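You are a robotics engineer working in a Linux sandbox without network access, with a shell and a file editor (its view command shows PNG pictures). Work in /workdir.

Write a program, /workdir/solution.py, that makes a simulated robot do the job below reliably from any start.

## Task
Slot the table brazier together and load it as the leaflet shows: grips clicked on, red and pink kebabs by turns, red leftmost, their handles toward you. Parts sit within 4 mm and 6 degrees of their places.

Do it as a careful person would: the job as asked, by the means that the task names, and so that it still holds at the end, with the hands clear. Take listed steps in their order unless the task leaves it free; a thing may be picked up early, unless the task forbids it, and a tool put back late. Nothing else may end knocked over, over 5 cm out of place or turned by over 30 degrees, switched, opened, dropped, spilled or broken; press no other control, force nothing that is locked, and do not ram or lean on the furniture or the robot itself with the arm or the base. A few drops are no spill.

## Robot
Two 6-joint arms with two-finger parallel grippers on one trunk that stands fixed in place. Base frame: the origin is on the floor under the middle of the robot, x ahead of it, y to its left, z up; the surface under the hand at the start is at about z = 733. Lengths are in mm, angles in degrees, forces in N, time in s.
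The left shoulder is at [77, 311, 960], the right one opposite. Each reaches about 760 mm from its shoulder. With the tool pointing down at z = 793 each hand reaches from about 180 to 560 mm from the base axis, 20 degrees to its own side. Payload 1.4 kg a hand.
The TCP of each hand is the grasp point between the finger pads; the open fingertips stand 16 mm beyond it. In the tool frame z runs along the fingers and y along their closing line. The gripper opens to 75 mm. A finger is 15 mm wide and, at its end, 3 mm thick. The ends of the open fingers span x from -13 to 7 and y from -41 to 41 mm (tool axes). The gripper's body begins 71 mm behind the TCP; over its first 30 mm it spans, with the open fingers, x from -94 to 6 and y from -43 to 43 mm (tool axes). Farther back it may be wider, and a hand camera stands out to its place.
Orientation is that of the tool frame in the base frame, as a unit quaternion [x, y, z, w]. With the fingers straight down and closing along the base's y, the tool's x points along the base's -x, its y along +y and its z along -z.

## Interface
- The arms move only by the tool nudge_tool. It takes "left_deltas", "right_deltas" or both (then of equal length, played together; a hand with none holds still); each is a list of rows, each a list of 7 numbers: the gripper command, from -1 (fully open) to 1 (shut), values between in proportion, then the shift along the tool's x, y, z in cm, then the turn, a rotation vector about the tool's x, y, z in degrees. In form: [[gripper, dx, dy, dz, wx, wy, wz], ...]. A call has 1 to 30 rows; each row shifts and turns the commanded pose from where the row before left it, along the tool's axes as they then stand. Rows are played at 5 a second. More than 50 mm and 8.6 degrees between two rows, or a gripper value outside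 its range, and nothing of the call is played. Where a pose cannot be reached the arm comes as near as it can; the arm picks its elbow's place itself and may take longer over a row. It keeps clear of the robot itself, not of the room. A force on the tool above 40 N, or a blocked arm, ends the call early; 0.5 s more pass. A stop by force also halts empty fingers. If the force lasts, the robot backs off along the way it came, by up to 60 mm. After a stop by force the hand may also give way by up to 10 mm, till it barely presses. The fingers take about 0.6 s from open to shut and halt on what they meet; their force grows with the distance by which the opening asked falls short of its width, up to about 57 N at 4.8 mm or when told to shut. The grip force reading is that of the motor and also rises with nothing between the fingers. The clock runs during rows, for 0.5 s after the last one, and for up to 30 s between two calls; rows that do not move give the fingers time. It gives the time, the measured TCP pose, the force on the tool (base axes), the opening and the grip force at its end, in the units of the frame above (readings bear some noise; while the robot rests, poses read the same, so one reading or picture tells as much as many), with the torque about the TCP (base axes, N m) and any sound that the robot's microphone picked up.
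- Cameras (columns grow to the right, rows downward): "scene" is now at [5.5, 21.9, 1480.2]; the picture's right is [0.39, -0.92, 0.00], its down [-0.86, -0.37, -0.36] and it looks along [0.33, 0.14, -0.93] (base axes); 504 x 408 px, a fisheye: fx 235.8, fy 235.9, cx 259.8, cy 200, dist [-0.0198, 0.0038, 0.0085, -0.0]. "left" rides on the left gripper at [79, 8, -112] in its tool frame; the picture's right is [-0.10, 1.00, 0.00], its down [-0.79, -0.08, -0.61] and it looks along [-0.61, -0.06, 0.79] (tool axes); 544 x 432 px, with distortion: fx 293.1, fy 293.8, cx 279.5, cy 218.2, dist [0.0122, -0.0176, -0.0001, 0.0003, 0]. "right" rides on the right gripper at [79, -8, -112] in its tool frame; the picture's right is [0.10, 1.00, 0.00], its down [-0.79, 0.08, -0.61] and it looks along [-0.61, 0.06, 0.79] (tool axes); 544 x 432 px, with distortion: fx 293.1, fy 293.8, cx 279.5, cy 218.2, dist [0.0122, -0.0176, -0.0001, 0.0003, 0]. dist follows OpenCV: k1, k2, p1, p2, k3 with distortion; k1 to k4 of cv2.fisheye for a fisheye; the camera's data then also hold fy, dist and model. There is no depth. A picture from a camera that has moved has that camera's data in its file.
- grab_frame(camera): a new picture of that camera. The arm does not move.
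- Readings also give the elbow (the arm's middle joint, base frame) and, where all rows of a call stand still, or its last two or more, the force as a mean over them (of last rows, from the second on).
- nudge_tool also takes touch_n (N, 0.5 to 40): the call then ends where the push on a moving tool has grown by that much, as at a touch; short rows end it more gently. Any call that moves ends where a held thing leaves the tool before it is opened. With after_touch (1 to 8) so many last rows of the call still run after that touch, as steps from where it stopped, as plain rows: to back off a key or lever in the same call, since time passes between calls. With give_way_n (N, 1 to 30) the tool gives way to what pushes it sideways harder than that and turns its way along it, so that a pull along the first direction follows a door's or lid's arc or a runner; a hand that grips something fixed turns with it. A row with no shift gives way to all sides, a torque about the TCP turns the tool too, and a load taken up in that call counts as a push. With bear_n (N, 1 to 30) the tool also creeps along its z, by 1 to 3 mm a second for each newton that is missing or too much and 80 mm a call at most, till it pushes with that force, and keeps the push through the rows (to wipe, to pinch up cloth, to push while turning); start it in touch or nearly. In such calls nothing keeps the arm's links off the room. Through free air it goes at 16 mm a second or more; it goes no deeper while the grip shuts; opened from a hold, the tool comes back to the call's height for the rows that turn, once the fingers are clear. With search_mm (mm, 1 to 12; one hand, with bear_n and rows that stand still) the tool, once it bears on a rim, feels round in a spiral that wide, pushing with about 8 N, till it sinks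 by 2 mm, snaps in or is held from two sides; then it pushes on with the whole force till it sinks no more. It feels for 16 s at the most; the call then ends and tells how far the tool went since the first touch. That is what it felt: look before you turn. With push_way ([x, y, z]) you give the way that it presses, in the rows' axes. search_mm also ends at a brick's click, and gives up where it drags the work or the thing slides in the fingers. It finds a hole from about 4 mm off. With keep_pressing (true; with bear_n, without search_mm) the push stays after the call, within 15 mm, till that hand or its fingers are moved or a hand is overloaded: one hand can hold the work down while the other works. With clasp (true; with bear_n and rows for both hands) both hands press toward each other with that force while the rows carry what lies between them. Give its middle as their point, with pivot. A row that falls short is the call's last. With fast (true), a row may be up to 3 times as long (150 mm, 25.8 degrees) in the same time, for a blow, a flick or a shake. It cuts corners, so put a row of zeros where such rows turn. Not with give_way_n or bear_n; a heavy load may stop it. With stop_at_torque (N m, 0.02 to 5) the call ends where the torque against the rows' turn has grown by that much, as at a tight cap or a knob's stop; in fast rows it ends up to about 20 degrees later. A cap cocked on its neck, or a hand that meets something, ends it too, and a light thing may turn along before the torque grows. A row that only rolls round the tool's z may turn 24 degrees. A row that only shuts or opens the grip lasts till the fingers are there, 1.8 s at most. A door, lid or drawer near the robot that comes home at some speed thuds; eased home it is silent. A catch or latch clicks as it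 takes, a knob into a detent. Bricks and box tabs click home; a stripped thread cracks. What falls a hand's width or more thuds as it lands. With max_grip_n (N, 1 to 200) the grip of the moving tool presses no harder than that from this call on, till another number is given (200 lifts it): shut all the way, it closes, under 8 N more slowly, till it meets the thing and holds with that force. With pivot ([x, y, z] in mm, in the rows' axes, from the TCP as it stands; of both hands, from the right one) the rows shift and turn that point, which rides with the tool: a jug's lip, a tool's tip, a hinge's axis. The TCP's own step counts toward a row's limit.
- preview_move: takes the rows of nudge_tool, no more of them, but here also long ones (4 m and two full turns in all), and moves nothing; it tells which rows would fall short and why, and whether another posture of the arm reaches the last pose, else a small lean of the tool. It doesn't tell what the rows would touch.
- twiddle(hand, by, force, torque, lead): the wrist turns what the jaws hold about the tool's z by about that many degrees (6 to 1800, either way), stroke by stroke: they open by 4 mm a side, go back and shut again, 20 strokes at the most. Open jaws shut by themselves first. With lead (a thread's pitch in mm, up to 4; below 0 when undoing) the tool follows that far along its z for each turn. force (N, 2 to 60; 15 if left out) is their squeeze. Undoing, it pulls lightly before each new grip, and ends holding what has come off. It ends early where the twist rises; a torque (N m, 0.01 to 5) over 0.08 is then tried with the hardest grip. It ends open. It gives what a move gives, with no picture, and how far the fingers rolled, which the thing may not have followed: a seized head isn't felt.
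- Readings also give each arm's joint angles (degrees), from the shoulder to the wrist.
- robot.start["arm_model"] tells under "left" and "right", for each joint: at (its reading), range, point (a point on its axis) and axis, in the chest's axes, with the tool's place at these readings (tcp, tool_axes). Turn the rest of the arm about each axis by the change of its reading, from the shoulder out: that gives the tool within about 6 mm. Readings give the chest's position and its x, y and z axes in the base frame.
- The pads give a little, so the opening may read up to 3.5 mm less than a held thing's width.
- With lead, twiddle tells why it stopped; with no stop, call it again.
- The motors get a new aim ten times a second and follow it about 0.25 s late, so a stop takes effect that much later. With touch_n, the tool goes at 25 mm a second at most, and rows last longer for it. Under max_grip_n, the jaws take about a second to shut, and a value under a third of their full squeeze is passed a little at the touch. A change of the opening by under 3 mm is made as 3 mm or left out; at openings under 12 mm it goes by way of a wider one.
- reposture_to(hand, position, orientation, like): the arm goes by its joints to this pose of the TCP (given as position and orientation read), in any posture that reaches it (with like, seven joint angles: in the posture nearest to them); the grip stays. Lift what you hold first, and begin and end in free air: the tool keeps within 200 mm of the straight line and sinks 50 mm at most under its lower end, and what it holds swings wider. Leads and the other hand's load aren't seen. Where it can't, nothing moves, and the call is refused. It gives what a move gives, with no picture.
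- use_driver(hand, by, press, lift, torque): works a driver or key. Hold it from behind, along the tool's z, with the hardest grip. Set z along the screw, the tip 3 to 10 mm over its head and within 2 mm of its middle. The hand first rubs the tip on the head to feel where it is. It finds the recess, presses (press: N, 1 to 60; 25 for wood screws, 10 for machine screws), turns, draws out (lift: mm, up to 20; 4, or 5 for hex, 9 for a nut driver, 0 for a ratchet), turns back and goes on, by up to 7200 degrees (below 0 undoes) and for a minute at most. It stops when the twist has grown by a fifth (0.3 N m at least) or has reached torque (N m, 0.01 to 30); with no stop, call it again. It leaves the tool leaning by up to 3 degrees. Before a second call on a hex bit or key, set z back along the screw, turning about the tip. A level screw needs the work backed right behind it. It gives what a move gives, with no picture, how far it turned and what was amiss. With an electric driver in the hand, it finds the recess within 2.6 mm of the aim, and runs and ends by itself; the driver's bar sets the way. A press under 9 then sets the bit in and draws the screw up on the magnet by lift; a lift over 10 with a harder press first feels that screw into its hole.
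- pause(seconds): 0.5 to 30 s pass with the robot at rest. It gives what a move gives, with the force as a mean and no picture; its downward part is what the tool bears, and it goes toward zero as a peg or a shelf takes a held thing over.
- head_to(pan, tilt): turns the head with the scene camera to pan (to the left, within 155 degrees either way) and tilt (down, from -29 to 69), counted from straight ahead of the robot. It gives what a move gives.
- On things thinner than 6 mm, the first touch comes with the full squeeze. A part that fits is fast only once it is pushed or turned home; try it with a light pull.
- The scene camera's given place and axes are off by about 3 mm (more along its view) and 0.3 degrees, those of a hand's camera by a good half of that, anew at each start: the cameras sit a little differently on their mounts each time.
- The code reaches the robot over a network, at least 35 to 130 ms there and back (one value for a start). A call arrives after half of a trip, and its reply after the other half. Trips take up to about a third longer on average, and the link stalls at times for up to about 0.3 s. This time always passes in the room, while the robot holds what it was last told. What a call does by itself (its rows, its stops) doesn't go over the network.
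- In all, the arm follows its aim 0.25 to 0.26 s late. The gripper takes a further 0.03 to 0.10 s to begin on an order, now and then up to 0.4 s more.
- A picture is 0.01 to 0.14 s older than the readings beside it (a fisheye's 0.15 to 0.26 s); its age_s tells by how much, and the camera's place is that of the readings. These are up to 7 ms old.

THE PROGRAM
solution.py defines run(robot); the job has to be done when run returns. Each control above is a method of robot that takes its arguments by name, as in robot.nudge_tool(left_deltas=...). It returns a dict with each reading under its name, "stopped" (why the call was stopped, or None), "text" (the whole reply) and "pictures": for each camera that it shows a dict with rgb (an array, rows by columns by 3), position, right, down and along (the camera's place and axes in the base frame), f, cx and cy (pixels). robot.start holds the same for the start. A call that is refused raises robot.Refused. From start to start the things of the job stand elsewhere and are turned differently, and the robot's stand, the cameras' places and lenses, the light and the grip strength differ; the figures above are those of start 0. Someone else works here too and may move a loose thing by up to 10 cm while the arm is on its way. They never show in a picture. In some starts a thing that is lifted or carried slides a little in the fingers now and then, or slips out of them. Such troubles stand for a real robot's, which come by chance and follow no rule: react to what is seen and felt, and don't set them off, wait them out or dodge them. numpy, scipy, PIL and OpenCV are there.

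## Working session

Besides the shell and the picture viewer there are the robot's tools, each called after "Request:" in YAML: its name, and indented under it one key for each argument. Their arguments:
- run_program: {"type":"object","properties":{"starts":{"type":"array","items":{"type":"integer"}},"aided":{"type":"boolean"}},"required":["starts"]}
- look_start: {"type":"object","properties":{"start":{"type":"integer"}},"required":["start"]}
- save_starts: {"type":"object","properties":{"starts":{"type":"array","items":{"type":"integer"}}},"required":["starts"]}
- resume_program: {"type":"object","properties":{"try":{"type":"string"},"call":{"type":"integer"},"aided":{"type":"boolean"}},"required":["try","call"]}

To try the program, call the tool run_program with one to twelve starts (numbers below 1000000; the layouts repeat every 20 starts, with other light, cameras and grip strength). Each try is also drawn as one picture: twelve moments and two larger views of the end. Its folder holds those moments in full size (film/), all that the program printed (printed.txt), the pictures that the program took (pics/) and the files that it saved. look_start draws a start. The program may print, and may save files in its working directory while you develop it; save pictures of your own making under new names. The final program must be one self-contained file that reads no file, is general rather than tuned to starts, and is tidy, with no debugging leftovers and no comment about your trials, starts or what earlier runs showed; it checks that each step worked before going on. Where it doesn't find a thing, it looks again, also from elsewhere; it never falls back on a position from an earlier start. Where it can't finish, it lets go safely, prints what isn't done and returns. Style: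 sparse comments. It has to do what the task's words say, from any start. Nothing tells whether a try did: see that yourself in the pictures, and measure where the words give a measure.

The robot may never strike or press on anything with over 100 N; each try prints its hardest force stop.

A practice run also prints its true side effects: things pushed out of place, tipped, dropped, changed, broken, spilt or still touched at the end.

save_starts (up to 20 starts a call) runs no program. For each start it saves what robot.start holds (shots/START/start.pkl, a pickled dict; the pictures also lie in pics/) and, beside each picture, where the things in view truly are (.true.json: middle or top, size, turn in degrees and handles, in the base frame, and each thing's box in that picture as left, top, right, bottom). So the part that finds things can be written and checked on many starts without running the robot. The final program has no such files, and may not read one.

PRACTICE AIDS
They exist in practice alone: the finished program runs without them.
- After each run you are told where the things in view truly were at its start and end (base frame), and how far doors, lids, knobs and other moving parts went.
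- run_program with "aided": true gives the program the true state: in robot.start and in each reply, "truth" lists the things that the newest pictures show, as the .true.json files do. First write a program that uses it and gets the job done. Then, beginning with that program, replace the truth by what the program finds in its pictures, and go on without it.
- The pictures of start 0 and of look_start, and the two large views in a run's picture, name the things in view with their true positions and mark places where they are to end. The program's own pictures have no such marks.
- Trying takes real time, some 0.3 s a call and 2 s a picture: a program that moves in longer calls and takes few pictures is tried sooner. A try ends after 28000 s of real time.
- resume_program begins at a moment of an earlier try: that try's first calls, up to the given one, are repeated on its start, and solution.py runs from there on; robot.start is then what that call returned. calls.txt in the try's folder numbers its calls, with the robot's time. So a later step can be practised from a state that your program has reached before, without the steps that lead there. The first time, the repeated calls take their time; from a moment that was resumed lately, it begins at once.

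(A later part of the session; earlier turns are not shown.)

```bash
cd /workdir; cat src/j_job.py
```

```text
from i_handling import *  # DEV


# ---------------------------------------------------------------- job

def stage(kind, spots, rise, entry, play, dip=0, hops=((0, 0),), halt=0, steps=(-3,), safe=4.5, turns=(0, 180),
          snap=False, on=None, rails=0):
    """One picture of the leaflet. The spots are in the frame of the base, whose x points to the robot's left.
    A part comes in from `rise` above its spot, meets its guides at `entry` and is within them `dip` lower; if it
    catches, it is tried a little aside, by each of the `hops`. It is aimed anew at the height `halt`, with the
    fingertips no lower than `rails` over the table, and goes on down by the heights in `steps`. It may be let go
    below `safe`, from where its weight takes it home, and is left with `play`."""
    return SimpleNamespace(**locals())


def notches(xs):
    return [shift(x, 0, FLOOR + SIDE_RISE + NOTCH + 1) @ turn("z", -90) for x in xs]


AROUND = ((0, 0), (0, 1.5), (0, -1.5), (2, 0), (-2, 0))
ACROSS = [(0, y) for y in (0, 0.7, -0.7, 1.4, -1.4, 0, 2.1, -2.1)]
STAGES = [
    stage("end_plate", [shift(x, 0, FLOOR) @ turn("z", 90) for x in (END_X, -END_X)], 55, 20,
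          (0.6, 0.5, 0.6, 1, 0.2, 0.3), 10, AROUND, safe=9),
    stage("side_plate", [shift(0, y, FLOOR + SIDE_RISE) for y in (SIDE_Y, -SIDE_Y)], 88, 65,
          (0.7, 0.7, 0.6, 1, 0.2, 0.3), 10, AROUND, 42, (24, 10, -3), 18),
    stage("grate", [shift(0, 0, FLOOR + LEDGE)], 100, 70, (9, 9, 0.6, 0.2, 0.2, 9), 10, halt=7),
    stage("briquette", [shift(x, 0, FLOOR + LEDGE + 18.8) for x in (68, -68)], 90, 12, (9, 9, 0.7, 2, 0.5, 9),
          halt=2, steps=(), safe=14, rails=FLOOR + LEDGE + 15),
    stage("grip", [shift(x, 0, FLOOR + TAB_TOP - 16) @ turn("z", 90) for x in (END_X, -END_X)], 50, 16,
          (1, 0.5, 1, 1, 1, 1), 5, ACROSS, safe=9.5, snap=True, on="end_plate"),
    stage("red_kebab", notches(NOTCHES[::-2]), 45, 8, (9, 1, 0.7, 3, 0.5, 0.7), steps=(-1.5,), turns=(0,)),
    stage("pink_kebab", notches(NOTCHES[-2::-2]), 45, 8, (9, 1, 0.7, 3, 0.5, 0.7), steps=(-1.5,), turns=(0,))]
# A skewer that is on edge is let go at a slant, from where it tips flat.
SLANTS = [shift(0, 1.6 * side, 5) @ turn("x", 21 * side) for side in (1, -1)]
PARTS = [stage.kind for stage in STAGES]
PASSING, GIVE_UP = 6.0, 7
SMALL = ("briquette", "grip")
MOVABLE = SMALL + ("grate",)
TROUBLES = (Setback, ArithmeticError, LookupError, ValueError)


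def by_air(kind, g):
    """Whether a thing held in this grasp goes straight to the other hand, rather than by way of the table."""
    return "plate" in kind or g.style == "ends"


def reach_cost(belief, bases):
    """How awkward the hardest seats are for each pose of the base, by grasps in which their parts can come."""
    bases, total = bases @ turn("z", 180 * (heading(bases) < 0)), 0
    for stage, spot in ((STAGES[1], 1), (STAGES[2], 0), (STAGES[5], 0), (STAGES[6], 0)):
        choices, names, best = grasps(stage.kind), belief.named(stage.kind), 8
        plain = choices.cost == 0
        for hand, angle in itertools.product(HANDS, stage.turns):
            usable = np.full(plain.sum(), stage.kind == "side_plate" or not names)
            for name in names:
                picks = grasps_at(hand, stage.kind, belief.pose(name))[plain]
                usable |= np.isfinite(rate(belief, hand, name, belief.pose(name), picks, 0, 4, 3.5))
            tools = (bases @ stage.spots[spot] @ turn("z", angle))[:, None] @ choices.pose[plain][usable]
            costs = awkwardness(belief, hand, tools, shift(z=stage.rise) @ tools, 4) + (hand == "right") * (spot == 1)
            best = np.minimum(best, costs.min(1, initial=8))
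        total = total + best ** 3
    return np.cbrt(total)


def floor_room(belief, names, poses, points):
    """For each pose, the least distance of its points from the footprints of the named things."""
    free = np.uint8(relief(belief, names) == 0)
    signed = cv2.distanceTransform(free, cv2.DIST_L2, 5) - cv2.distanceTransform(1 - free, cv2.DIST_L2, 5)
    return 2 * in_parts(lambda part: sample(signed, cells(carry(part, points))).min(1), poses)


def rim_room(belief, names, bases):
    """Room between the named things and the rim of the base, for each of its poses."""
    ring = np.array(rounded(150, 102.5, 10))
    rim = np.vstack([np.linspace(a, b, int(norm(a - b) / 14) + 1, False) for a, b in zip(ring, np.roll(ring, 1, 0))])
    return floor_room(belief, names, bases, np.c_[rim, np.zeros(len(rim))])


def plan_slide(belief, leeway):
    """Poses that slide the base past its neighbours till it lies across, with all its seats in reach.
    Parts that are easily moved may be in the way, at a price."""
    start, loose = belief.pose("base"), belief.named(*MOVABLE)
    askew = abs(wrap(heading(start) - 90, 180))
    if askew < 15.5 and reach_cost(belief, start[None])[0] < 2.8 + leeway:
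        return []
    axes = span(120, 8), span(128, 8), span(110 if askew > 40 else 20 + 5 * round(askew / 5), 5)
    dx, dy, angle = grid(*axes)
    poses = shift(dx, dy) @ start @ turn("z", angle)
    room = rim_room(belief, set(belief.things) - {"base", *loose}, poses)
    crowding = np.minimum(np.exp((14 - room) / 5), 1e4)
    spacing = np.array([rim_room(belief, [name], poses) for name in loose]).reshape(-1, len(poses))
    large = np.array([name == "grate" for name in loose])
    hindrance = crowding + (5 + 5 * large) @ ramp(spacing, 18, 8)
    index = np.arange(len(poses)).reshape([len(axis) for axis in axes])
    edges = []
    for step in list(itertools.product((-1, 0, 1), repeat=3))[14:]:
        a, b = (index[tuple(slice(max(s * k, 0), n + min(s * k, 0)) for k, n in zip(step, index.shape))].ravel()
                for s in (1, -1))
        edges.append((norm(np.array(step) * (8, 8, 12)) * (1 + (hindrance[a] + hindrance[b]) / 4), a, b))
    weight, a, b = np.concatenate(edges, 1)
    graph = coo_matrix((weight, (a.astype(int), b.astype(int))), (len(poses),) * 2)
    cost, before = dijkstra(graph, False, len(poses) // 2, return_predecessors=True)
    askew = np.abs(wrap(heading(poses) - 90, 180))
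    hemmed = (120 + 200 * large) @ ramp(spacing + 12 * large[:, None], 32, 20)
    cost += np.where(askew < 14, 60 * crowding + hemmed + 2 * askew, np.inf)
    cost += 5 * np.maximum(np.abs(poses[:, 0, 3] - 485) - 20, 0)
    goals = np.r_[np.argsort(cost)[:400], np.argsort(cost + 1e4 * (poses[:, 0, 3] > 495))[:400]]
    route = [goals[np.argmin(cost[goals] + 20 * np.maximum(reach_cost(belief, poses[goals]), 2) ** 3)]]
    while before[route[-1]] >= 0:
        route.append(before[route[-1]])
    note("slide", poses[route[0]][:2, 3], heading(poses[route[0]]), room[route[::-1]].round(), reach_cost(belief, poses[route[:1]]))  # DEV
    return list(poses[route[-2::-1]])


def blockers(belief, route):
    """The parts that the base would brush on its route, or hem in at the end."""
    rooms = {name: rim_room(belief, [name], np.array(route)) for name in belief.named(*MOVABLE) * bool(route)}
    return [name for name, room in rooms.items() if room.min() < 8 or room[-1] < 20 * (name != "grate")]


class Job(Handler):
    """Works through the leaflet."""

    def __init__(self, robot):
        super().__init__(robot)
        self.setbacks, self.slides, self.route, self.relayed = 0, 0, [], []

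    def slide_base(self, route):
        """Pinches the rim of the base and slides it along the first part of the route."""
        B, choices, route = self.belief, grasps("base"), route[:9]
        costs = np.array([[rate(B, hand, "base", T, choices) for T in [B.pose("base")] + route]
                          for hand in HANDS]).max(1) + choices.cost
        move = to_vector(inv(B.pose("base")) @ route[-1])
        push = unit(np.r_[move[:2], 130 * move[5] * DEG])
        costs += np.abs(130 * push[2] - choices.pose[:, 0, 3] * push[1] + choices.pose[:, 1, 3] * push[0]) / 50
        if not np.isfinite(costs.min()):
            if len(route) == 1:
                raise Setback("no hold on the base")
            return self.slide_base(route[:len(route) // 2])
        k, best = np.unravel_index(costs.argmin(), costs.shape)
        hand, g = HANDS[k], choices[best]
        self.seize(hand, "base", g)
        local = inv(B.pose("base")) @ B.pose(hand)
        try:
            for T in route:
                if self.glide(hand, T @ local, 45):
                    raise Setback("the base is stuck")
            self.settle(hand, T @ local, 1.5, 5)
            note("slid", to_vector(inv(T) @ B.pose("base")), self.trim[hand])  # DEV
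        finally:
            self.let_go(hand, "base")
            T = B.pose("base")
            B.put("base", "base", shift(*T[:2, 3], TABLE) @ turn("z", heading(T)), [5, 5, 0.4, 0.1, 0.1, 2.5])
        self.glide(hand, shift(z=60) @ B.pose(hand))
        self.confirm("base", hand, "scene")

    def places(self, stage):
        """The ways in which a part may sit in the first free spot of a stage."""
        facing = turn("z", 0 if heading(self.belief.pose("base")) > 0 else 180)
        taken = {place.spot: name for name, place in self.placed.items()}
        slants = SLANTS if stage.kind in map(KINDS.get, self.belief.on_edge - set(self.placed)) else [np.eye(4)]
        for k, spot in enumerate(stage.spots):
            if (stage.kind, k) not in taken:
                on = taken.get((stage.on, k), "base")
                pose = (facing if on == "base" else inv(self.placed[on].pose) @ facing) @ spot
                return [SimpleNamespace(stage=stage, on=on, pose=pose @ turn("z", angle), spot=(stage.kind, k),
                                        slant=slant) for angle in stage.turns for slant in slants]
        return []

    def strays(self):
        """The parts that lie loose on or in the brazier."""
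        B = self.belief
        loose = [name for name in B.named(*PARTS) if name not in self.placed and B.things[name].parent not in HANDS]
        points = {name: carry(B.relative(name, "base")[0], B.shape(name).skin) for name in loose}
        return [name for name in loose if (np.abs(points[name][:, :2]) < (140, 92)).all(1).any()]

    def is_free(self, place):
        path = shift(z=np.arange(0, place.stage.rise, 5)) @ self.belief.pose(place.on) @ place.pose
        return distance_to(self.belief, self.strays(), carry(path, SHAPES[place.stage.kind].skin), 5).min() > 4

    def seat_costs(self, hand, name, places, choices, **limits):
        B, costs = self.belief, np.full((len(places), len(choices)), np.inf)
        usable = np.isin(choices.style, ("flat", "edge"))
        held = choices[usable]
        held.pose = held.held
        for row, place in zip(costs, places * int(usable.any())):
            T = shift(z=9 * bool(place.stage.rails)) @ B.pose(place.on) @ place.pose @ place.slant
            row[usable] = rate(B, hand, name, T, held, place.stage.rise, **limits)
            if len(place.stage.hops) > 1:
                # Pushed by a hand that leans much, a part locks in its guides.
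                row[usable] += (tilt(T @ held.pose) / 39) ** 10
        return costs

    def onward_costs(self, name, places):
        """For each hand and grasp: the cost of seating the thing, and of doing so or else passing it on."""
        choices, onward = grasps(KINDS[name]), {}
        direct = {hand: self.seat_costs(hand, name, places, choices).min(0) for hand in HANDS}
        for hand in HANDS:
            theirs, costs = direct[OTHER[hand]], direct[hand].copy()
            theirs = np.where(theirs <= np.sort(theirs)[5], theirs, np.inf)
            for k in np.flatnonzero((choices.style == "flat") & (costs > 2 * PASSING)):
                g = choices[k]
                taken = taking_costs(hand, g, inv(g.held), choices, theirs) if by_air(KINDS[name], g) else theirs
                costs[k] = min(costs[k], 2 * PASSING + min(taken.min(), theirs.min() + 15))
            onward[hand] = costs + choices.cost
        return direct, onward

    def pick_costs(self, hand, name, T):
        """The grasps on a thing at T, and their costs. After setbacks, tighter ones count and chance has a say."""
        choices = grasps_at(hand, self.belief.things[name].kind, T)
        gaps = [gap(pose, choices.pose) for side, thing, pose in self.missed if (side, thing) == (hand, name)]
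        misses = sum((far < 10) & (angle < 12) for far, angle in gaps)
        chance = self.rng.uniform(0, 0.7 * self.setbacks, len(choices)) + 3 * misses ** 2
        chance[straddles(self.belief, self.belief.named("tray", "base"), T @ choices.pose, choices.opening)] = np.inf
        margin = max(2.5 - 0.7 * self.setbacks, 0.3)
        return choices, rate(self.belief, hand, name, T, choices, 0, margin, 2 * margin - 3) + choices.cost + chance

    def choose(self, names, places):
        """The hand, thing and grasp that begin the easiest way to one of the places."""
        B, options, kind = self.belief, [], places[0].stage.kind
        direct, onward = self.onward_costs(names[0], places)
        for name, hand in itertools.product(names, HANDS):
            choices, first = self.pick_costs(hand, name, B.pose(name))
            first += burden(B, name, names)
            options += [(cost + seat, True, hand, name, g) for cost, seat, g in zip(first, direct[hand], choices)]
            options += [(cost + PASSING * (1 if by_air(kind, g) else 4), not by_air(kind, g), hand, name, g)
                        for cost, g in zip(first, choices)]
        best, choice = np.inf, None
        for cost, final, hand, name, g in sorted(options, key=lambda option: option[0]):
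            if not final and cost + onward[OTHER[hand]].min() < best:
                cost += taking_costs(hand, g, inv(g.held), grasps(kind), onward[OTHER[hand]]).min()
            elif not final:
                continue
            if cost < best:
                best, choice = cost, (hand, name, g)
        if choice is None:
            raise Setback(f"no way to take a {kind} to its place")
        note("choose", choice[:2], choice[2].style, to_vector(choice[2].pose), round(best, 1))  # DEV
        return choice

    def actual_grasp(self, hand, name):
        grasp = np.array([self.grasp[hand]], GRASP).view(np.recarray)
        grasp.held[0] = inv(self.belief.relative(name, hand)[0])
        return grasp

    def free_spots(self, hand, name, worth=lambda poses: 0):
        """Poses on free parts of the table in which the hand can leave the thing, the best first."""
        B, shape, g = self.belief, self.belief.shape(name), self.actual_grasp(hand, name)[0]
        rest = np.eye(4) if g.style == "flat" else self.origin[name]
        rest = shift(*-carry(rest, [shape.middle])[0]) @ rest
        low, high = B.fence + (230, -250)
        x, y, angle = self.rng.uniform((B.front, low, 0), (560, high, 360), (20000, 3)).T
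        poses = grounded(shape, shift(x, y) @ turn("z", angle) @ rest)
        skin = shape.skin[::len(shape.skin) // 60 + 1]
        room = floor_room(B, set(B.things) - {name}, poses, skin)
        poses, room = poses[room > 12], room[room > 12]
        points = carry(poses, skin)
        free = ((points[..., :2] > (B.front + 12, low)) & (points[..., 1:2] < high)).all((1, 2))
        for T in self.route:
            swept = inside(SHAPES["base"], carry(inv(T), points[free] * (1, 1, 0) + (TABLE + 6) * UP)).min(1)
            free[free] = swept > (28 if KINDS[name] in SMALL else 14)
        poses, room = poses[free], room[free]
        costs = awkwardness(B, hand, poses @ g.held, shift(z=60) @ poses @ g.held)
        costs += (KINDS[name] in SMALL) * np.maximum(32 - room, 0) / 5
        poses, costs = poses[np.isfinite(costs)][:1200], costs[np.isfinite(costs)][:1200]
        if not len(poses):
            return []
        costs += worth(poses) + np.abs(poses[:, 1, 3]) / 150 + self.rng.uniform(0, 1, len(costs))
        roomy = (T for T in poses[np.argsort(costs)[:250]]
                 if clearance(B, hand, T @ g.held, g.opening, (name, OTHER[hand]), {}, sink=20) > 9)
        return list(itertools.islice(roomy, 30))

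    def relay(self, hand, name, places):
        """Sets the thing down where either hand can take it anew and reach its place."""
        B, shape = self.belief, self.belief.shape(name)
        direct, onward = self.onward_costs(name, places)
        for h, (k, g) in itertools.product(HANDS, enumerate(grasps(KINDS[name]))):
            if by_air(KINDS[name], g):
                direct[h][k] = PASSING + taking_costs(h, g, inv(g.held), grasps(KINDS[name]), onward[OTHER[h]]).min()
            direct[h][k] = min(direct[h][k], 40)

        def worth(poses):
            rests, best = np.array([settled(shape, T) for T in poses]), 99
            for h in HANDS:
                choices = grasps_at(h, KINDS[name], rests[0])
                usable = np.isfinite(choices.cost)
                tools = rests[:, None] @ choices.pose[usable]
                costs = awkwardness(B, h, tools, shift(z=50) @ tools) + (choices.cost + direct[h])[usable]
                best = np.minimum(best, costs.min(1))
            return best

        spots = self.free_spots(hand, name, worth)
        costs = [min((self.pick_costs(h, name, settled(shape, T))[1] + direct[h]).min() for h in HANDS) for T in spots]
        if not np.isfinite(costs).any():
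            raise Setback(f"no spot to leave {name} for another grasp")
        note("relay", to_vector(spots[np.argmin(costs)]), np.round(costs[:8], 1), min(costs))  # DEV
        self.lower(hand, name, spots[np.argmin(costs + np.arange(len(costs)) / 20)])

    def carry_on(self, hand, name, due):
        """Seats the held thing or, if this grasp can't or its place is not ready for it, passes it on."""
        kind = KINDS[name]
        places = self.places(next(stage for stage in STAGES if stage.kind == kind))
        costs = self.seat_costs(hand, name, places, self.actual_grasp(hand, name), least=0, tightest=-3)[:, 0]
        note("put", name, hand, places[0].spot, costs.round(1))  # DEV
        ready = kind == due.kind and self.is_free(places[0])
        if ready and costs.min() > 1.5 * PASSING and by_air(kind, self.grasp[hand]):
            meeting = self.meeting(hand, name, grasps(kind), self.onward_costs(name, places)[1][OTHER[hand]])
            if meeting:
                return self.hand_over(hand, name, *meeting)
            self.setbacks += 1
        if ready and np.isfinite(costs.min()):
            return self.put(hand, name, places[costs.argmin()])
        self.relayed.append(name)
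        self.setbacks += self.relayed.count(name) > 3
        if "plate" in kind:
            return self.lower(hand, name, self.origin[name])
        return self.relay(hand, name, places)

    def clear_away(self, name):
        """Picks up a thing that is in the way."""
        if KINDS[name] == "grip" and name not in self.inspected:
            self.inspect(name)
        T = self.belief.pose(name)
        options = [(cost, hand, g) for hand in HANDS for g, cost in zip(*self.pick_costs(hand, name, T))]
        cost, hand, g = min(options, key=lambda option: option[0])
        if not np.isfinite(cost):
            raise Setback(f"no way to move {name} aside")
        self.pick(hand, name, g)

    def at_hand(self, kind):
        """The parts of a kind that are still to be placed and whose poses are known well."""
        return [name for name in self.belief.named(kind) if name not in self.placed
                and (kind != "end_plate" or name in self.inspected)]

    def fetch(self, places):
        """Picks up a part for the places; what lies loose in the brazier comes first."""
        kind = places[0].stage.kind
        for name in self.strays():
            if KINDS[name] != kind:
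                return self.clear_away(name)
        if not self.at_hand(kind):
            for name in set(self.belief.named(kind)) - set(self.placed):
                self.forget(name)
            self.search(kind)
        if not self.at_hand(kind):
            raise Setback(f"no {kind} found")
        for name in sorted(set(self.at_hand(kind)) - self.inspected) * (kind == "grip"):
            self.inspect(name)
        names = self.at_hand(kind)
        urgent = [name for name in names if name in self.strays() or name in self.belief.on_edge]
        self.pick(*self.choose(urgent or names, places))

    def sits(self, name):
        misfit = self.misfit(name, self.placed[name]) if name in self.belief.things else np.full(6, 99)
        return norm(misfit[:3]) < 3.2 and norm(misfit[3:]) < 5 and name not in self.belief.on_edge

    def reconsider(self, name):
        """Settles by pictures from two sides whether a part is off its place or only seemed to be."""
        B, place, shots = self.belief, self.placed[name], []
        B.loosen(name, [2] * 6, shift(*centre(B, name)))
        for _ in range(2):
            self.glance(carry(B.pose(name), B.shape(name).corners), shots, (230, 330))
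        seated = copy.deepcopy(B)
        seated.on_edge.discard(name)
        seated.put(name, KINDS[name], B.relative(place.on, "base")[0] @ place.pose, [0.6] * 6, "base")
        trials = [(recall(seated, shots, name) + 0.04, seated), (max(recall(B, shots, name), 0.6), B)]
        note("reconsider", name, [round(t[0], 2) for t in trials], self.misfit(name, place))  # DEV
        adopt_best(B, trials)

    def reopen(self):
        """Counts the parts that do not sit in their places as not placed."""
        for name in list(self.placed):
            if name in self.belief.things and not self.sits(name):
                self.reconsider(name)
            if not self.sits(name):
                print(f"{name} does not sit right")
                del self.placed[name]

    def check(self):
        """Looks the finished brazier over from two sides."""
        B, shots = self.belief, []
        for name in self.placed:
            B.loosen(name, [0.7] * 6, shift(*centre(B, name)))
        points = carry(B.pose("base"), np.c_[rounded(140, 120, 40), [100] * 16])
        for _ in range(2):
            if self.glance(points, shots, (300, 400)):
                for name in B.named("grip", "red_kebab", "pink_kebab"):
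                    found = track(B, self.view, name, self.slack(name))
                    note("check", name, round(found.seen), round(found.quality, 2), self.misfit(name, self.placed[name]))  # DEV
                    if found.seen > 15 and found.quality < 0.4:
                        raise Lost(name)
        self.reopen()

    def step(self):
        """Makes the next move. Returns whether the job is done."""
        B = self.belief
        if "base" not in B.things or not self.calibrated:
            self.search(*COUNTS)
            return False
        self.reopen()
        holding = [(hand, name) for hand in HANDS for name in B.held(hand)]
        if not holding:
            self.route = [] if self.placed else plan_slide(B, 1.0 * self.slides)
        due = next(filter(self.places, STAGES), None)
        if holding:
            self.carry_on(*holding[0], due)
        elif blockers(B, self.route):
            self.clear_away(blockers(B, self.route)[0])
        elif self.route:
            self.slides += 1
            self.slide_base(self.route)
        elif due:
            self.fetch(self.places(due))
        else:
            self.check()
            return not any(map(self.places, STAGES))
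        return False

    def back_off(self):
        """Ends all pressing and lifts low hands clear."""
        B = self.belief
        for hand in HANDS:
            self.trim[hand] = np.zeros(6)
            if B.pressing[hand]:
                self.bear(hand, 0.0)
            if not B.held(hand) and not self.asked[hand]:
                self.jaws(hand, B.opening[hand] + 16)
            if B.pose(hand)[2, 3] < TALLEST or clearance(B, hand, B.pose(hand), ignore=[OTHER[hand]]) < 10:
                rising = shift(z=[50, 35, 20, 0]) @ B.pose(hand)
                self.glide(hand, rising[np.argmax(B.solve(hand, rising)[1] > 0)], 50)

    def recover(self, setback):
        """Looks at everything anew, and more closely at a thing that fell or was lost from sight."""
        B, name, shots = self.belief, getattr(setback, "name", None), []
        self.back_off()
        dropped = sorted(set(self.fallen) - set(self.placed))
        self.search()
        for other in dropped:
            self.find_fallen(other)
        if name not in B.things:
            return
        if KINDS[name] == "grip":
            self.inspected.discard(name)
        parent = B.things[name].parent
        if parent in HANDS:
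            return self.find_in_hand(parent, name)
        for _ in range(2):
            if self.glance(carry(B.pose(name), B.shape(name).corners), shots, (250, 350)):
                found = track(B, self.view, name, ([10, 10, 6, 6, 6, 8], shift(*centre(B, name))))
                if shows(found) and found.quality > 0.65:
                    return
        if name != "base":
            self.give_up_on(name)
            self.find_fallen(name)
        elif not self.placed:
            self.forget(name)

    def set_down(self, hand, name):
        """Leaves the held thing on a free spot, or else on whatever lies right below it."""
        B, spots = self.belief, self.free_spots(hand, name)[:3]
        spots.insert(0 if "plate" in name else 3, self.origin[name])
        for T in spots:
            with contextlib.suppress(*TROUBLES):
                if B.held(hand):
                    self.lower(hand, name, T)
        if B.held(hand):
            drops = shift(z=-np.arange(0, 400, 2.0))
            points = carry(drops @ B.pose(name), B.shape(name).skin)
            room = np.minimum(distance_to(B, set(B.things) - {name}, points, 5), points[..., 2] - TABLE).min(1)
            self.glide(hand, drops[np.argmax(room < 1)] @ B.pose(hand), 40, contact=True)
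            self.let_go(hand, name)
            self.glide(hand, shift(z=60) @ B.pose(hand))

    def retire(self):
        """Sets down whatever is still held and takes the hands away."""
        for hand in HANDS:
            with contextlib.suppress(*TROUBLES):
                self.back_off()
            for name in self.belief.held(hand):
                with contextlib.suppress(*TROUBLES):
                    self.set_down(hand, name)
            with contextlib.suppress(*TROUBLES):
                self.park(hand)

    def work(self):
        setback, furthest, moves = None, 0, 0
        while self.setbacks <= GIVE_UP and moves < 45:
            try:
                if setback:
                    self.recover(setback)
                setback = None
                if self.step():
                    break
            except TROUBLES as trouble:
                note(__import__("traceback").format_exc())  # DEV
                print(f"setback: {trouble}")
                setback, self.setbacks = trouble, self.setbacks + 1
            moves += 1
            if len(self.placed) > furthest:
                furthest, self.setbacks, moves = len(self.placed), 0, 0
        self.retire()
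        left = [name for name, kind in KINDS.items() if kind in PARTS and name not in self.placed]
        print("not done: " + ", ".join(left) if left else "the brazier is assembled and loaded")


def run(robot):
    Job(robot).work()
```

```bash
cd /workdir; cat src/i_handling.py
```

```text
from h_grasps import *  # DEV


# ---------------------------------------------------------------- handling

def shows(found):
    return found.ok and found.seen > 5


class Handler(Finder):
    """Picks things up, passes them from hand to hand and puts them down."""

    def __init__(self, robot):
        super().__init__(robot)
        self.grasp, self.placed, self.missed = {}, {}, []

    def slack(self, name):
        hand = self.belief.things[name].parent
        if hand not in HANDS:
            return super().slack(name)
        rock = 0.3 if self.grasp[hand].style == "flat" and "plate" in name else 1.5
        return [4, 0.5, 4, rock, 8, rock], self.belief.pose(hand)

    def play(self, hand, commands, **options):
        """Also notices when a part has slipped out of the fingers."""
        B, stopped = self.belief, super().play(hand, commands, **options)
        if stopped and B.held(hand):
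            self.take(self.robot.pause(seconds=1.5))
        for holder, name in [(holder, name) for holder in HANDS for name in B.held(holder) if name != "base"]:
            if B.opening[holder] < max(1, self.grasp[holder].width - 8):
                self.give_up_on(name)
                self.relax(holder)
                raise Setback(f"{name} has slipped out of the fingers")
        return stopped

    def confirm(self, name, *cameras):
        """Makes sure by the first camera that shows it well that the thing is where it is believed to be."""
        if not any(shows(self.observe(camera, [name])[name]) for camera in cameras):
            raise Lost(name)

    def find_in_hand(self, hand, name):
        """Finds a held thing that may have slid or swung round between the fingers."""
        B, trials = self.belief, []
        shots = [SimpleNamespace(view=self.picture(hand), joints=B.joints)]
        for angle in range(-75, 76, 15):
            trial = copy.deepcopy(B)
            trial.things[name].local = turn("y", angle) @ B.things[name].local
            trial.loosen(name, [8, 1, 8, 3, 12, 3], B.pose(hand))
            trials.append((max(recall(trial, shots, name), 0.5) - abs(angle) / 700, trial))
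        adopt_best(B, trials)
        self.confirm(name, "scene", hand)

    def close_on(self, hand, name, g):
        B = self.belief
        width = self.jaws(hand, 0, g.force)
        note("closed", width, to_vector(B.relative(name, hand, g.pose)[0]))  # DEV
        if not max(g.width - 6, 1) < width < g.width + (13 if g.style == "skew" else 4):
            self.jaws(hand, g.opening, g.force)
            return False
        B.attach(name, hand)
        self.grasp[hand] = g
        if g.style == "skew":
            B.put(name, KINDS[name], inv(g.held), [0.01] * 6, hand)
            B.loosen(name, [3, 0.5, 2.5, 3, 4, 1], B.pose(hand))
        else:
            B.things[name].local = B.things[name].local @ g.pose @ inv(g.held)
            B.loosen(name, [0.7, 4, 0.7, 4, 1, 4], B.pose(hand))
            B.constrain(name, hand, np.eye(4), [99, 0.3, 99, 3 if g.style == "edge" else 0.4, 99, 0.6], g.held)
        return True

    def let_go(self, hand, name, parent=None, resting=True):
        self.belief.attach(name, parent)
        if resting:
            self.relax(hand)
        self.jaws(hand, self.grasp[hand].opening, self.grasp[hand].force)
        self.trim[hand] = np.zeros(6)

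    def seize(self, hand, name, g):
        """Looks at the thing from above, goes down and shuts the fingers on it."""
        B = self.belief

        def over(height, depth=-g.run):
            return shift(z=height) @ B.pose(name) @ g.pose @ shift(z=depth)

        high = max(headroom(B, name, B.pose(name), over(0)), 20)
        self.missed.append((hand, name, g.pose))
        self.park(OTHER[hand])
        self.jaws(hand, g.opening)
        for _ in range(3):
            self.go(hand, over(high))
            self.confirm(name, hand)
            if gap(B.pose(hand), over(high))[0] < 8:
                break
        self.settle(hand, over(high), 2)
        self.glide(hand, over(0), 70)
        if gap(B.pose(hand), over(0))[0] < 7:
            self.settle(hand, over(0), 1.5)
            self.glide(hand, over(0, g.push), 40, contact=True)
        note("at grasp", self.lag(hand))  # DEV
        if gap(B.pose(hand), over(0, 0))[0] > 6 + g.push or not self.close_on(hand, name, g):
            self.glide(hand, over(max((B.pose(hand) - over(0))[2, 3], 0)))
            self.glide(hand, over(high))
            raise Setback(f"missed {name}")
        self.missed.pop()

    def pick(self, hand, name, g):
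        B = self.belief
        self.seize(hand, name, g)
        T, self.origin[name] = B.pose(hand), B.pose(name)
        self.fallen.pop(name, None)
        if self.glide(hand, shift(z=max(headroom(B, name, B.pose(name), T), g.lift)) @ T, 50):
            raise Setback(f"{name} did not come along")
        self.confirm(name, hand, "scene")
        if KINDS[name] in ON_EDGE:
            settle_blade(B, [SimpleNamespace(view=self.view, joints=B.joints)], name, 0.1)
        note("in hand", B.opening[hand], to_vector(B.relative(name, hand, g.held)[0]), B.on_edge or "")  # DEV

    def meeting(self, giver, name, choices, costs):
        """A pose in the air at which the other hand can take the thing, and its grasp there; or None."""
        B, taker = self.belief, OTHER[giver]
        local = B.relative(name, giver)[0]
        costs = taking_costs(giver, self.grasp[giver], local, choices, costs)
        usable = [k for k in np.argsort(costs)[:24] if np.isfinite(costs[k])]
        joints = self.rng.uniform((-70, 0, 0, -20, -70, -110), (10, 0, 0, 100, 70, 110), (1500, 6))
        tools = forward(giver, joints * (SIDE[giver], 1, 1, 1, 1, 1))
        tools[:, :3, 3] = self.rng.uniform((320, -90, 920), (470, 130, 1030), (len(tools), 3))
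        spare = B.solve(giver, tools @ shift(z=-40))[1]
        spare = np.minimum(spare, B.solve(giver, tools)[1])
        tools, spare = tools[spare > 8], spare[spare > 8]
        taking = tools[:, None] @ local @ choices.pose[usable]
        theirs = np.minimum(B.solve(taker, taking)[1], B.solve(taker, taking @ shift(z=-55))[1])
        spare = np.minimum(spare[:, None], theirs)
        cost = np.where(spare > 8, 40 / spare, np.inf) + costs[usable]
        cost += 1.5 * (tools[:, None, 2, 2] + taking[..., 2, 2])
        before = dict(B.joints)
        try:
            for i, k in zip(*np.unravel_index(np.argsort(cost, None)[:80], cost.shape)):
                g = choices[usable[k]]
                B.joints[giver] = B.solve(giver, tools[i])[0]
                both = np.array([taking[i, k], taking[i, k] @ shift(z=-55)])
                if (np.isfinite(cost[i, k]) and clearance(B, giver, tools[i], ignore=[taker]) > 25
                        and clearance(B, taker, both, g.opening, [name, giver]).min() > 25
                        and clearance(B, taker, both, g.opening, [name]).min() > 6):
                    return tools[i], g
        finally:
            B.joints.update(before)
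        return None

    def hand_over(self, giver, name, T, g):
        B, taker = self.belief, OTHER[giver]

        def before(distance):
            return B.pose(name) @ g.pose @ shift(z=-distance)

        self.park(taker)
        self.go(giver, T)
        self.confirm(name, giver, "scene")
        self.jaws(taker, g.opening)
        self.go(taker, before(55))
        self.confirm(name, taker, giver)
        self.glide(taker, before(42), 60, within=2)
        self.observe(taker, [name])
        self.settle(taker, before(42), 2)
        self.glide(taker, before(0), 50, contact=True)
        note("taking", self.lag(taker))  # DEV
        if not self.close_on(taker, name, g):
            self.glide(taker, B.pose(taker) @ shift(z=-55))
            raise Setback(f"missed {name}")
        self.follow(taker, [B.joints[taker]], contact=True)
        self.relax(giver)
        self.jaws(giver, self.grasp[giver].opening)
        self.glide(giver, B.pose(giver) @ shift(z=-40))
        self.park(giver)
        self.confirm(name, taker, "scene")

    def press(self, hand):
        """Pushes straight down, harder and harder, till a snap has been heard."""
        for force in (6, 12, 18, 24, 29, 33):
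            if "snap" in self.heard or self.bear(hand, force):
                break
        if self.belief.pressing[hand]:
            self.bear(hand, 0.0)
        return "snap" in self.heard

    def bear(self, hand, force):
        self.belief.pressing[hand] = force
        note("press", force, to_vector(self.belief.pose(hand)), self.lag(hand), self.reply[hand + "_wrist_force"])  # DEV
        return self.follow(hand, [self.aim[hand]], contact=True)

    def lower(self, hand, name, T):
        """Sets the held thing down at T, outside the brazier."""
        B = self.belief

        def over(height):
            return shift(z=height) @ T @ inv(B.relative(name, hand)[0])

        self.park(OTHER[hand])
        self.go(hand, over(50))
        self.observe(hand, [name])
        self.glide(hand, over(10), 60, within=2)
        self.glide(hand, over(-1), 40, contact=True)
        if (B.pose(name) - T)[2, 3] > 4:
            raise Setback(f"{name} does not reach the table")
        self.let_go(hand, name)
        enter(B, name, B.things[name].kind, settled(B.shape(name), T), 3)
        self.glide(hand, shift(z=60) @ B.pose(hand))
        self.confirm(name, hand, "scene")

    def misfit(self, name, place):
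        return to_vector(inv(place.pose) @ self.belief.relative(name, place.on)[0])

    def compare(self, name, other, cameras):
        """Measures where the held thing is against another, in pictures from several sides."""
        views, fits = [], []
        for camera in cameras:
            fits.append(self.observe(camera, [name, other])[name])
            for view in views * fits[-1].moved:
                fit(self.belief, view, [name])
                self.explain(view)
            views.append(self.view)
        if not any(map(shows, fits)):
            raise Lost(name)

    def put(self, hand, name, place):
        """Lowers the held thing into its place and lets go."""
        B, helper, stage = self.belief, OTHER[hand], place.stage
        focus = [name, place.on]

        def over(height, aside=(0, 0)):
            seat = B.pose(place.on) @ place.pose @ shift(*aside) @ place.slant
            return shift(z=height) @ seat @ inv(B.relative(name, hand)[0])

        def dips(aside):
            self.glide(hand, over(stage.entry + 4, aside), 40, within=0.6)
            self.glide(hand, over(stage.entry - stage.dip, aside), 25, contact=True)
            note("dip", aside, self.misfit(name, place), self.lag(hand))  # DEV
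            return self.misfit(name, place)[2] < stage.entry - 0.6 * stage.dip

        self.park(helper)
        self.go(hand, over(stage.rise))
        if place.on != "base":
            B.loosen(place.on, [0.2, 0.2, 0.2, 0.7, 0.1, 0.1])
        support = self.observe(hand, focus)[place.on]
        if support.seen > 8 and not support.ok:
            self.confirm("base", "scene")
        self.settle(hand, over(stage.rise), 3)
        B.loosen(name, [1, 0.2, 1, 0.2, 1, 0.2], B.pose(hand))
        mouth = carry(B.pose(place.on) @ place.pose, [(0, 0, stage.entry)])
        H = B.relative(name, place.on)[1]
        posted = any(self.aim_camera(helper, mouth, focus, H, (190, far), margin)
                     for far, margin in ((320, 45), (380, 45), (380, 34)))
        cameras, trim = [hand, helper if posted else "scene"], self.trim[hand]
        for _ in range(3):
            self.trim[hand] = trim
            self.glide(hand, over(stage.entry + 8), 60, within=2)
            note("blind", self.misfit(name, place))  # DEV
            self.compare(name, place.on, cameras)
            note("mouth", self.misfit(name, place), B.spread(name, place.on))  # DEV
            self.heard = ""
            if not stage.dip:
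                self.settle(hand, over(stage.entry + 8))
            elif not any(map(dips, stage.hops)):
                continue
            if place.on != "base":
                # The support rocks in its sockets; the part takes it along to where it stands upright.
                B.put(place.on, KINDS[place.on], self.placed[place.on].pose, [0.5] * 6, "base")
            halt = max(stage.halt, stage.rails - lowest(hand, over(0)[None], np.array([40.0]))[0])
            if stage.halt:
                self.glide(hand, over(halt), 40)
                self.observe(hand, [name])
                note("halt", halt, self.misfit(name, place))  # DEV
                self.settle(hand, over(halt), 0.8)
                note("halt", self.misfit(name, place))  # DEV
            for height in stage.steps:
                self.glide(hand, over(height), 40, contact=True)
                if self.misfit(name, place)[2] > height + 7:
                    break
            short = self.misfit(name, place)[2] - place.slant[2, 3]
            note("down", self.misfit(name, place), self.lag(hand))  # DEV
            if "snap" in self.heard or short < stage.safe and (not stage.snap or self.press(hand)):
                break
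        else:
            self.glide(hand, over(stage.rise))
            raise Setback(f"{name} does not go in")
        self.let_go(hand, name, "base", bool(stage.steps))
        self.placed[name] = place
        B.things[name].local = B.things[name].local @ inv(place.slant)
        sinking = [1, 1, 2 + max(short, 0), 2, 2, 1]
        B.loosen(name, sinking)
        B.constrain(name, place.on, place.pose, stage.play)
        rise = max(headroom(B, name, B.pose(name), B.pose(hand)) + 10, stage.rise / 2)
        aside = 1.3 * (B.pose(name) @ place.slant)[:2, 2] * rise
        self.glide(hand, shift(*aside, rise) @ B.pose(hand), 70)
        found = self.observe(cameras[-1], [name])[name]
        if found.seen > 25 and not found.ok:
            B.loosen(name, sinking)
            raise Lost(name)
        if not shows(found):
            self.confirm(name, hand, "scene")
        note("placed", self.misfit(name, place))  # DEV
```

```bash
cd /workdir; cat src/g_looking.py
```

```text
from f_motion import *  # DEV
def note(*words): pass  # DEV


# ---------------------------------------------------------------- looking

LANDMARKS = ("base", "grate", "briquette", "end_plate", "side_plate", "grip", "tray", "red_kebab", "pink_kebab")


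def centre(belief, name):
    return carry(belief.pose(name), [belief.shape(name).middle])[0]


def viewpoints(belief, hand, targets, distances, rng, count=500):
    """Random tool poses from which the hand's camera sees one of the points past the fingers."""
    targets = np.atleast_2d(targets)
    targets = targets[rng.integers(len(targets), size=count)]
    way = targets - shoulder(hand)
    joints = np.zeros((count, 6))
    joints[:, 0] = np.arctan2(way[:, 1], way[:, 0]) / DEG
    joints[:, 3:] = rng.uniform((25, -45, -105), (105, 45, 105), (count, 3))
    tools = forward(hand, joints)
    rays = unit(np.c_[rng.uniform(-0.38, -0.1, count), rng.uniform(-0.2, 0.2, count), np.ones(count)])
    seen = CAMERA_PLACE[hand] + rays * rng.uniform(*distances, (count, 1))
    tools[:, :3, 3] = targets - np.einsum("nij,nj->ni", tools[:, :3, :3], seen)
    joints, spare = belief.solve(hand, tools)
    return joints[spare > 6]


def doubt_after(belief, view, names, H, root):
    """Log volume of the uncertainty of H x that a picture of these things would leave."""
    information = np.eye(root.shape[1])
    E = visible_edges(belief, view, names)
    if E is not None:
        J = np.einsum("nk,nkr->nr", E.across, linearise(belief, view, E, root)[1])
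        information += (J.T * E.count * np.where(norm(E.contrast) > 0, 0.5, 0.15) / E.sigma ** 2) @ J
    A = H @ root
    return np.linalg.slogdet(A @ np.linalg.solve(information, A.T) + 0.04 * np.eye(len(H)))[1] / 2


class Watcher(Rig):
    """Keeps the belief true to the pictures."""

    def __init__(self, robot):
        super().__init__(robot)
        self.rng, self.calibrated = np.random.default_rng(0), set()

    def slack(self, name):
        """How a thing may have moved unnoticed, and about which pose."""
        seated = self.belief.things[name].parent
        return ([2, 2, 3, 2, 2, 2] if seated else [6, 6, 0.3, 0.3, 0.3, 4]), shift(*centre(self.belief, name))

    def explain(self, view, focus=(), extra=3):
        """Fits the things in focus and a few others. Returns the fits by name, and how well they agree."""
        B, names = self.belief, self.belief.named(*LANDMARKS)
        E = visible_edges(B, view, names)
        weight = np.zeros(len(names)) if E is None else np.bincount(
            E.owner, E.count * np.where(norm(E.contrast) > 0, 1, 0.3), len(names))
        others = [names[k] for k in np.argsort(-weight) if weight[k] > 6 and names[k] not in focus]
        anchors = [name for name in others if B.things[name].parent not in HANDS]
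        if anchors and B.spread(view.key, anchors[0])[3:].max() > 1.0:
            fit(B, view, anchors[:6])
        fits = {name: track(B, view, name) for name in others[:extra]}
        fits.update({name: track(B, view, name, self.slack(name)) for name in focus})
        telling = [(f.quality, f.seen) for name, f in fits.items() if B.things[name].parent != view.camera]
        quality, seen = np.array(telling + [(0.75, 5)]).T
        return fits, quality @ seen / seen.sum()

    def observe(self, camera, focus=(), extra=3):
        """Takes a picture and explains it, if need be by an error of the arms. Returns the fits by name."""
        self.view = self.picture(camera)
        B, view = self.belief, self.view
        if camera in HANDS and not B.held(camera) and B.spread(view.key, camera)[1] > 0.12:
            fit(B, view, [camera])
        before = copy.deepcopy(B)
        fits, agreement = self.explain(view, focus, extra)
        arms = {camera, *(B.things[name].parent for name in focus)} & self.calibrated
        for size in (0.25, 1.0) * bool(arms):
            if agreement < 0.72:
                best = copy.deepcopy(vars(B))
                vars(B).update(copy.deepcopy(vars(before)))
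                for hand in arms:
                    B.doubt_arm(hand, size)
                refits, better = self.explain(view, focus, extra)
                note("doubt", arms, round(agreement, 2), round(better, 2), better > max(agreement + 0.08, 0.7), size, *[B.value(h, "quirk") for h in arms])  # DEV
                if better > max(agreement + 0.08, 0.7):
                    fits, agreement = refits, better
                    for found in fits.values():
                        found.moved = True
                else:
                    vars(B).update(best)
        return fits

    def aim_camera(self, hand, targets, names, H, distances=(230, 330), margin=35.0, tries=14):
        """Takes the hand to where a picture of the named things tells most about H x."""
        B = self.belief
        joints = viewpoints(B, hand, targets, distances, self.rng)[:90]
        if len(joints):
            joints = joints[clearance(B, hand, B.true_tool(hand, joints), reach=margin + 5) >= margin][:tries]
        variance, axes = np.linalg.eigh(B.P)
        root, here, costs = axes * np.sqrt(np.maximum(variance, 0)), B.joints[hand], []
        for candidate in joints:
            B.joints[hand] = candidate
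            costs.append(doubt_after(B, self.lens[hand], names, H, root) + 0.25 * effort(hand, here, candidate))
        B.joints[hand] = here
        for k in np.argsort(costs)[:3]:
            if plan_path(B, hand, joints[k], 0.75 * margin) is not None:
                self.travel(hand, joints[k], 0.75 * margin)
                return True
        return False

    def calibrate(self, hand, views=6):
        """Learns how the arm's readings err, from views of the things on its side of the table."""
        B = self.belief
        names = B.named(*LANDMARKS)
        targets = [centre(B, n) for n in names if (centre(B, n)[1] - 30) * SIDE[hand] > -120]
        H = np.vstack([np.eye(len(B.x))[B.blocks[hand, part]] / np.c_[ARM_ERRORS[part]] * 6
                       for part in ("zero", "sag", "stand")])
        for k in range(views):
            wary = B.spread(hand)[3:].max() > 1.0
            if self.aim_camera(hand, targets, names, H, (330, 400) if wary else (230, 340), 80 if wary else 45):
                self.observe(hand, extra=6)
        self.park(hand)


COUNTS = dict(leaflet=1, tray=1, base=1, grate=1, rack=1, side_plate=2, red_kebab=3, pink_kebab=3, briquette=2, grip=2,
              end_plate=2)
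KINDS = {kind + (str(k + 1) if count > 1 else ""): kind for kind, count in COUNTS.items() for k in range(count)}
TALLEST = TABLE + 132


class Finder(Watcher):
    """Finds the things that the belief lacks."""

    def __init__(self, robot):
        super().__init__(robot)
        self.inspected, self.origin, self.fallen = set(), {}, {}

    def missing(self, *kinds):
        return [name for name, kind in KINDS.items() if kind in kinds and name not in self.belief.things]

    def forget(self, name):
        self.belief.things.pop(name, None)
        self.belief.on_edge.discard(name)
        self.inspected.discard(name)

    def give_up_on(self, name):
        """Keeps only a note of where the thing was last."""
        self.fallen[name] = self.belief.pose(name)
        self.forget(name)

    def overview(self, pan):
        self.take(self.robot.head_to(pan=pan, tilt=58))
        B = self.belief
        self.view = self.picture("scene")
        for name in B.named("base", "tray"):
            track(B, self.view, name, ([45, 45, 0.3, 0.2, 0.2, 10], shift(*centre(B, name))))
        shot, spots = Snapshot(B, self.view), table_spots(150, TABLE)
        if not B.things:
            B.front = np.percentile(spots[shot.lookup(shot.like, spots, channel=WOOD) > 0.6, 0], 1) - 8
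        for name in B.named("grate", "briquette", "grip", "red_kebab", "pink_kebab", "end_plate"):
            if B.things[name].parent is None and is_gone(B, shot, name):
                self.forget(name)
        note("fills", *FILLS); FILLS.clear()  # DEV
        return shot

    def glance(self, points, shots, distances, steep=0.8):
        """Adds a picture of the points by a free hand, from a side that the earlier ones were not taken from."""
        B, options, target = self.belief, [], points.mean(0)
        seen = unit(np.array([B.mounts["scene"][:3, 3]] + [shot.pose[:3, 3] for shot in shots]) - target)
        for hand in [hand for hand in HANDS if not B.held(hand) and target[1] * SIDE[hand] > -150]:
            lens, joints = self.lens[hand], viewpoints(B, hand, target, distances, self.rng, 800)[:200]
            if len(joints):
                tools = B.true_tool(hand, joints)
                cameras = tools @ B.mounts[hand]
                uv = lens.project(carry(inv(cameras), points))
                shown = (lens.inside(uv, 15) > sample(silhouette(B, lens, B.pose(lens.key), [hand], 8), uv)).mean(1)
                ways = unit(cameras[:, :3, 3] - target)
                novelty = np.minimum(np.arccos((ways @ seen.T).max(1)) / DEG, 25)
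                costs = 2 * effort(hand, B.joints[hand], joints) - novelty - 80 * shown - target[1] * SIDE[hand] / 10
                costs += 12 * np.maximum(steep - ways[:, 2], 0) / (1 - steep)
                clear = clearance(B, hand, tools, ignore=[OTHER[hand]]) > 30
                options += [(cost, hand, j) for cost, j in zip(costs[clear], joints[clear])]
        for _, hand, joints in sorted(options, key=lambda option: option[0])[:5]:
            if not B.held(OTHER[hand]):
                self.park(OTHER[hand])
            if plan_path(B, hand, joints) is not None:
                self.travel(hand, joints)
                self.observe(hand, extra=4)
                shots.append(Snapshot(B, self.view))
                return True
        return False

    def spot_all(self, shot):
        for name, kind in KINDS.items():
            if name not in self.belief.things and kind != "end_plate":
                spot(self.belief, shot, name, "racked_sides" if kind == "rack" else kind, self.rng)

    def find_end_plates(self, overview):
        """These may stand, lie or lean, also on one another; it takes several views to tell."""
        B, names, shots = self.belief, self.missing("end_plate"), []
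        spots = table_spots(B.front + 20, TABLE + 40)
        dark = overview.lookup(cv2.erode(overview.evidence(B), square(3)), spots, channel=DARK) > 0.5
        if dark.sum() < 15:
            dark = norm(spots - centre(B, "rack") - (130, 0, 0)) < 120
        for views in (4, 3):
            for name in names:
                self.forget(name)
            for _ in range(views):
                self.glance(self.rng.choice(spots[dark], 60), shots, (300, 420))
            agreement = place_end_plates(B, shots or [overview], names, self.rng)
            note("end plates", agreement); TRIALS.clear()  # DEV
            if min(agreement.values()) > 0.42:
                break
        self.inspected |= {name for name in names if agreement[name] > 0.33}

    def inspect(self, name):
        """Settles from near whether a grip stands or lies, and which side its pocket is on."""
        B, shots = self.belief, []
        for _ in range(3):
            if not self.glance(carry(B.pose(name), B.shape(name).corners), shots, (190, 250)):
                break
            if len(shots) > 1 and settle_grip(B, shots, name):
                note("pocket", name, GRIPS)  # DEV
                return self.inspected.add(name)
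            note("unsure", name, GRIPS)  # DEV
        raise Lost(name)

    @contextlib.contextmanager
    def keeping_high(self):
        """Parks the hands, and from then on keeps them above whatever may stand on the table unseen."""
        B = self.belief
        try:
            B.floor = TABLE if B.things else TALLEST
            for hand in HANDS:
                self.park(hand)
            B.floor = TALLEST
            yield
        finally:
            B.floor = TABLE

    def find_fallen(self, name):
        """Looks from above around where a thing was last, and where the head's camera has since taken it to be.
        It may have landed on anything, in any pose."""
        B, kind = self.belief, KINDS[name]
        guesses = [self.fallen[name]] + [B.pose(name)] if name in B.things else [self.fallen[name]]
        last, guess = (carry(T, [SHAPES[kind].middle])[0] for T in (guesses[0], guesses[-1]))
        likely, shots = guesses[1:], []
        if name in self.origin and norm((self.origin[name] - guesses[0])[:2, 3]) < 100:
            likely.append(self.origin[name])
        with self.keeping_high():
            self.shut_free_hands()
            for near, views in ((guess if norm(guess - last) < 400 else last, 3), (last, 2)):
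                self.forget(name)
                for _ in range(views):
                    points = np.c_[circle(SHAPES[kind].radius / 2 + 60, 12, *near[:2]), [TABLE + 40] * 12]
                    self.glance(points, shots, (280, 380), 0.93)
                agreement = place_leaning(B, shots, name, kind, self.rng, near, likely) if shots else 0
                note("fallen", name, near, len(shots), *[f"{to_vector(T).round()} {a:.2f}" for T, a in TRIALS]); TRIALS.clear()  # DEV
                if agreement > 0.66 - 0.03 * len(shots):
                    if kind in ON_EDGE:
                        settle_blade(B, shots, name, 0)
                    note("on edge", B.on_edge)  # DEV
                    return self.inspected.update([name] * (kind == "end_plate"))
        self.forget(name)

    def search(self, *kinds):
        """Looks over the table by the head's camera, and for missing things of these kinds also by the hands'."""
        B, plain = self.belief, set(kinds) - {"end_plate"}
        with self.keeping_high():
            for pan in (0, 25, -25):
                if pan == 0 or self.missing(*plain):
                    shots = [self.overview(pan)]
                    self.spot_all(shots[0])
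            if "tray" in B.things and "rack" in B.things:
                B.fence = np.array([min(B.pose("tray")[1, 3] - 380, -600), B.pose("rack")[1, 3] + 450])
            for hand in sorted(set(HANDS) - self.calibrated, reverse=True):
                self.calibrate(hand)
                self.calibrated.add(hand)
            if self.missing(*kinds):
                self.shut_free_hands()
            for y, x in zip(*grid((330, 0, -330), (320, 600))):
                if self.missing(*plain) and self.glance(np.c_[circle(120, 12, x, y), [TABLE] * 12], shots, (360, 440)):
                    self.spot_all(shots.pop())
            if self.missing(*set(kinds) - plain):
                self.find_end_plates(shots[0])

    def shut_free_hands(self):
        for hand in HANDS:
            if not self.belief.held(hand):
                self.jaws(hand, 4)
```

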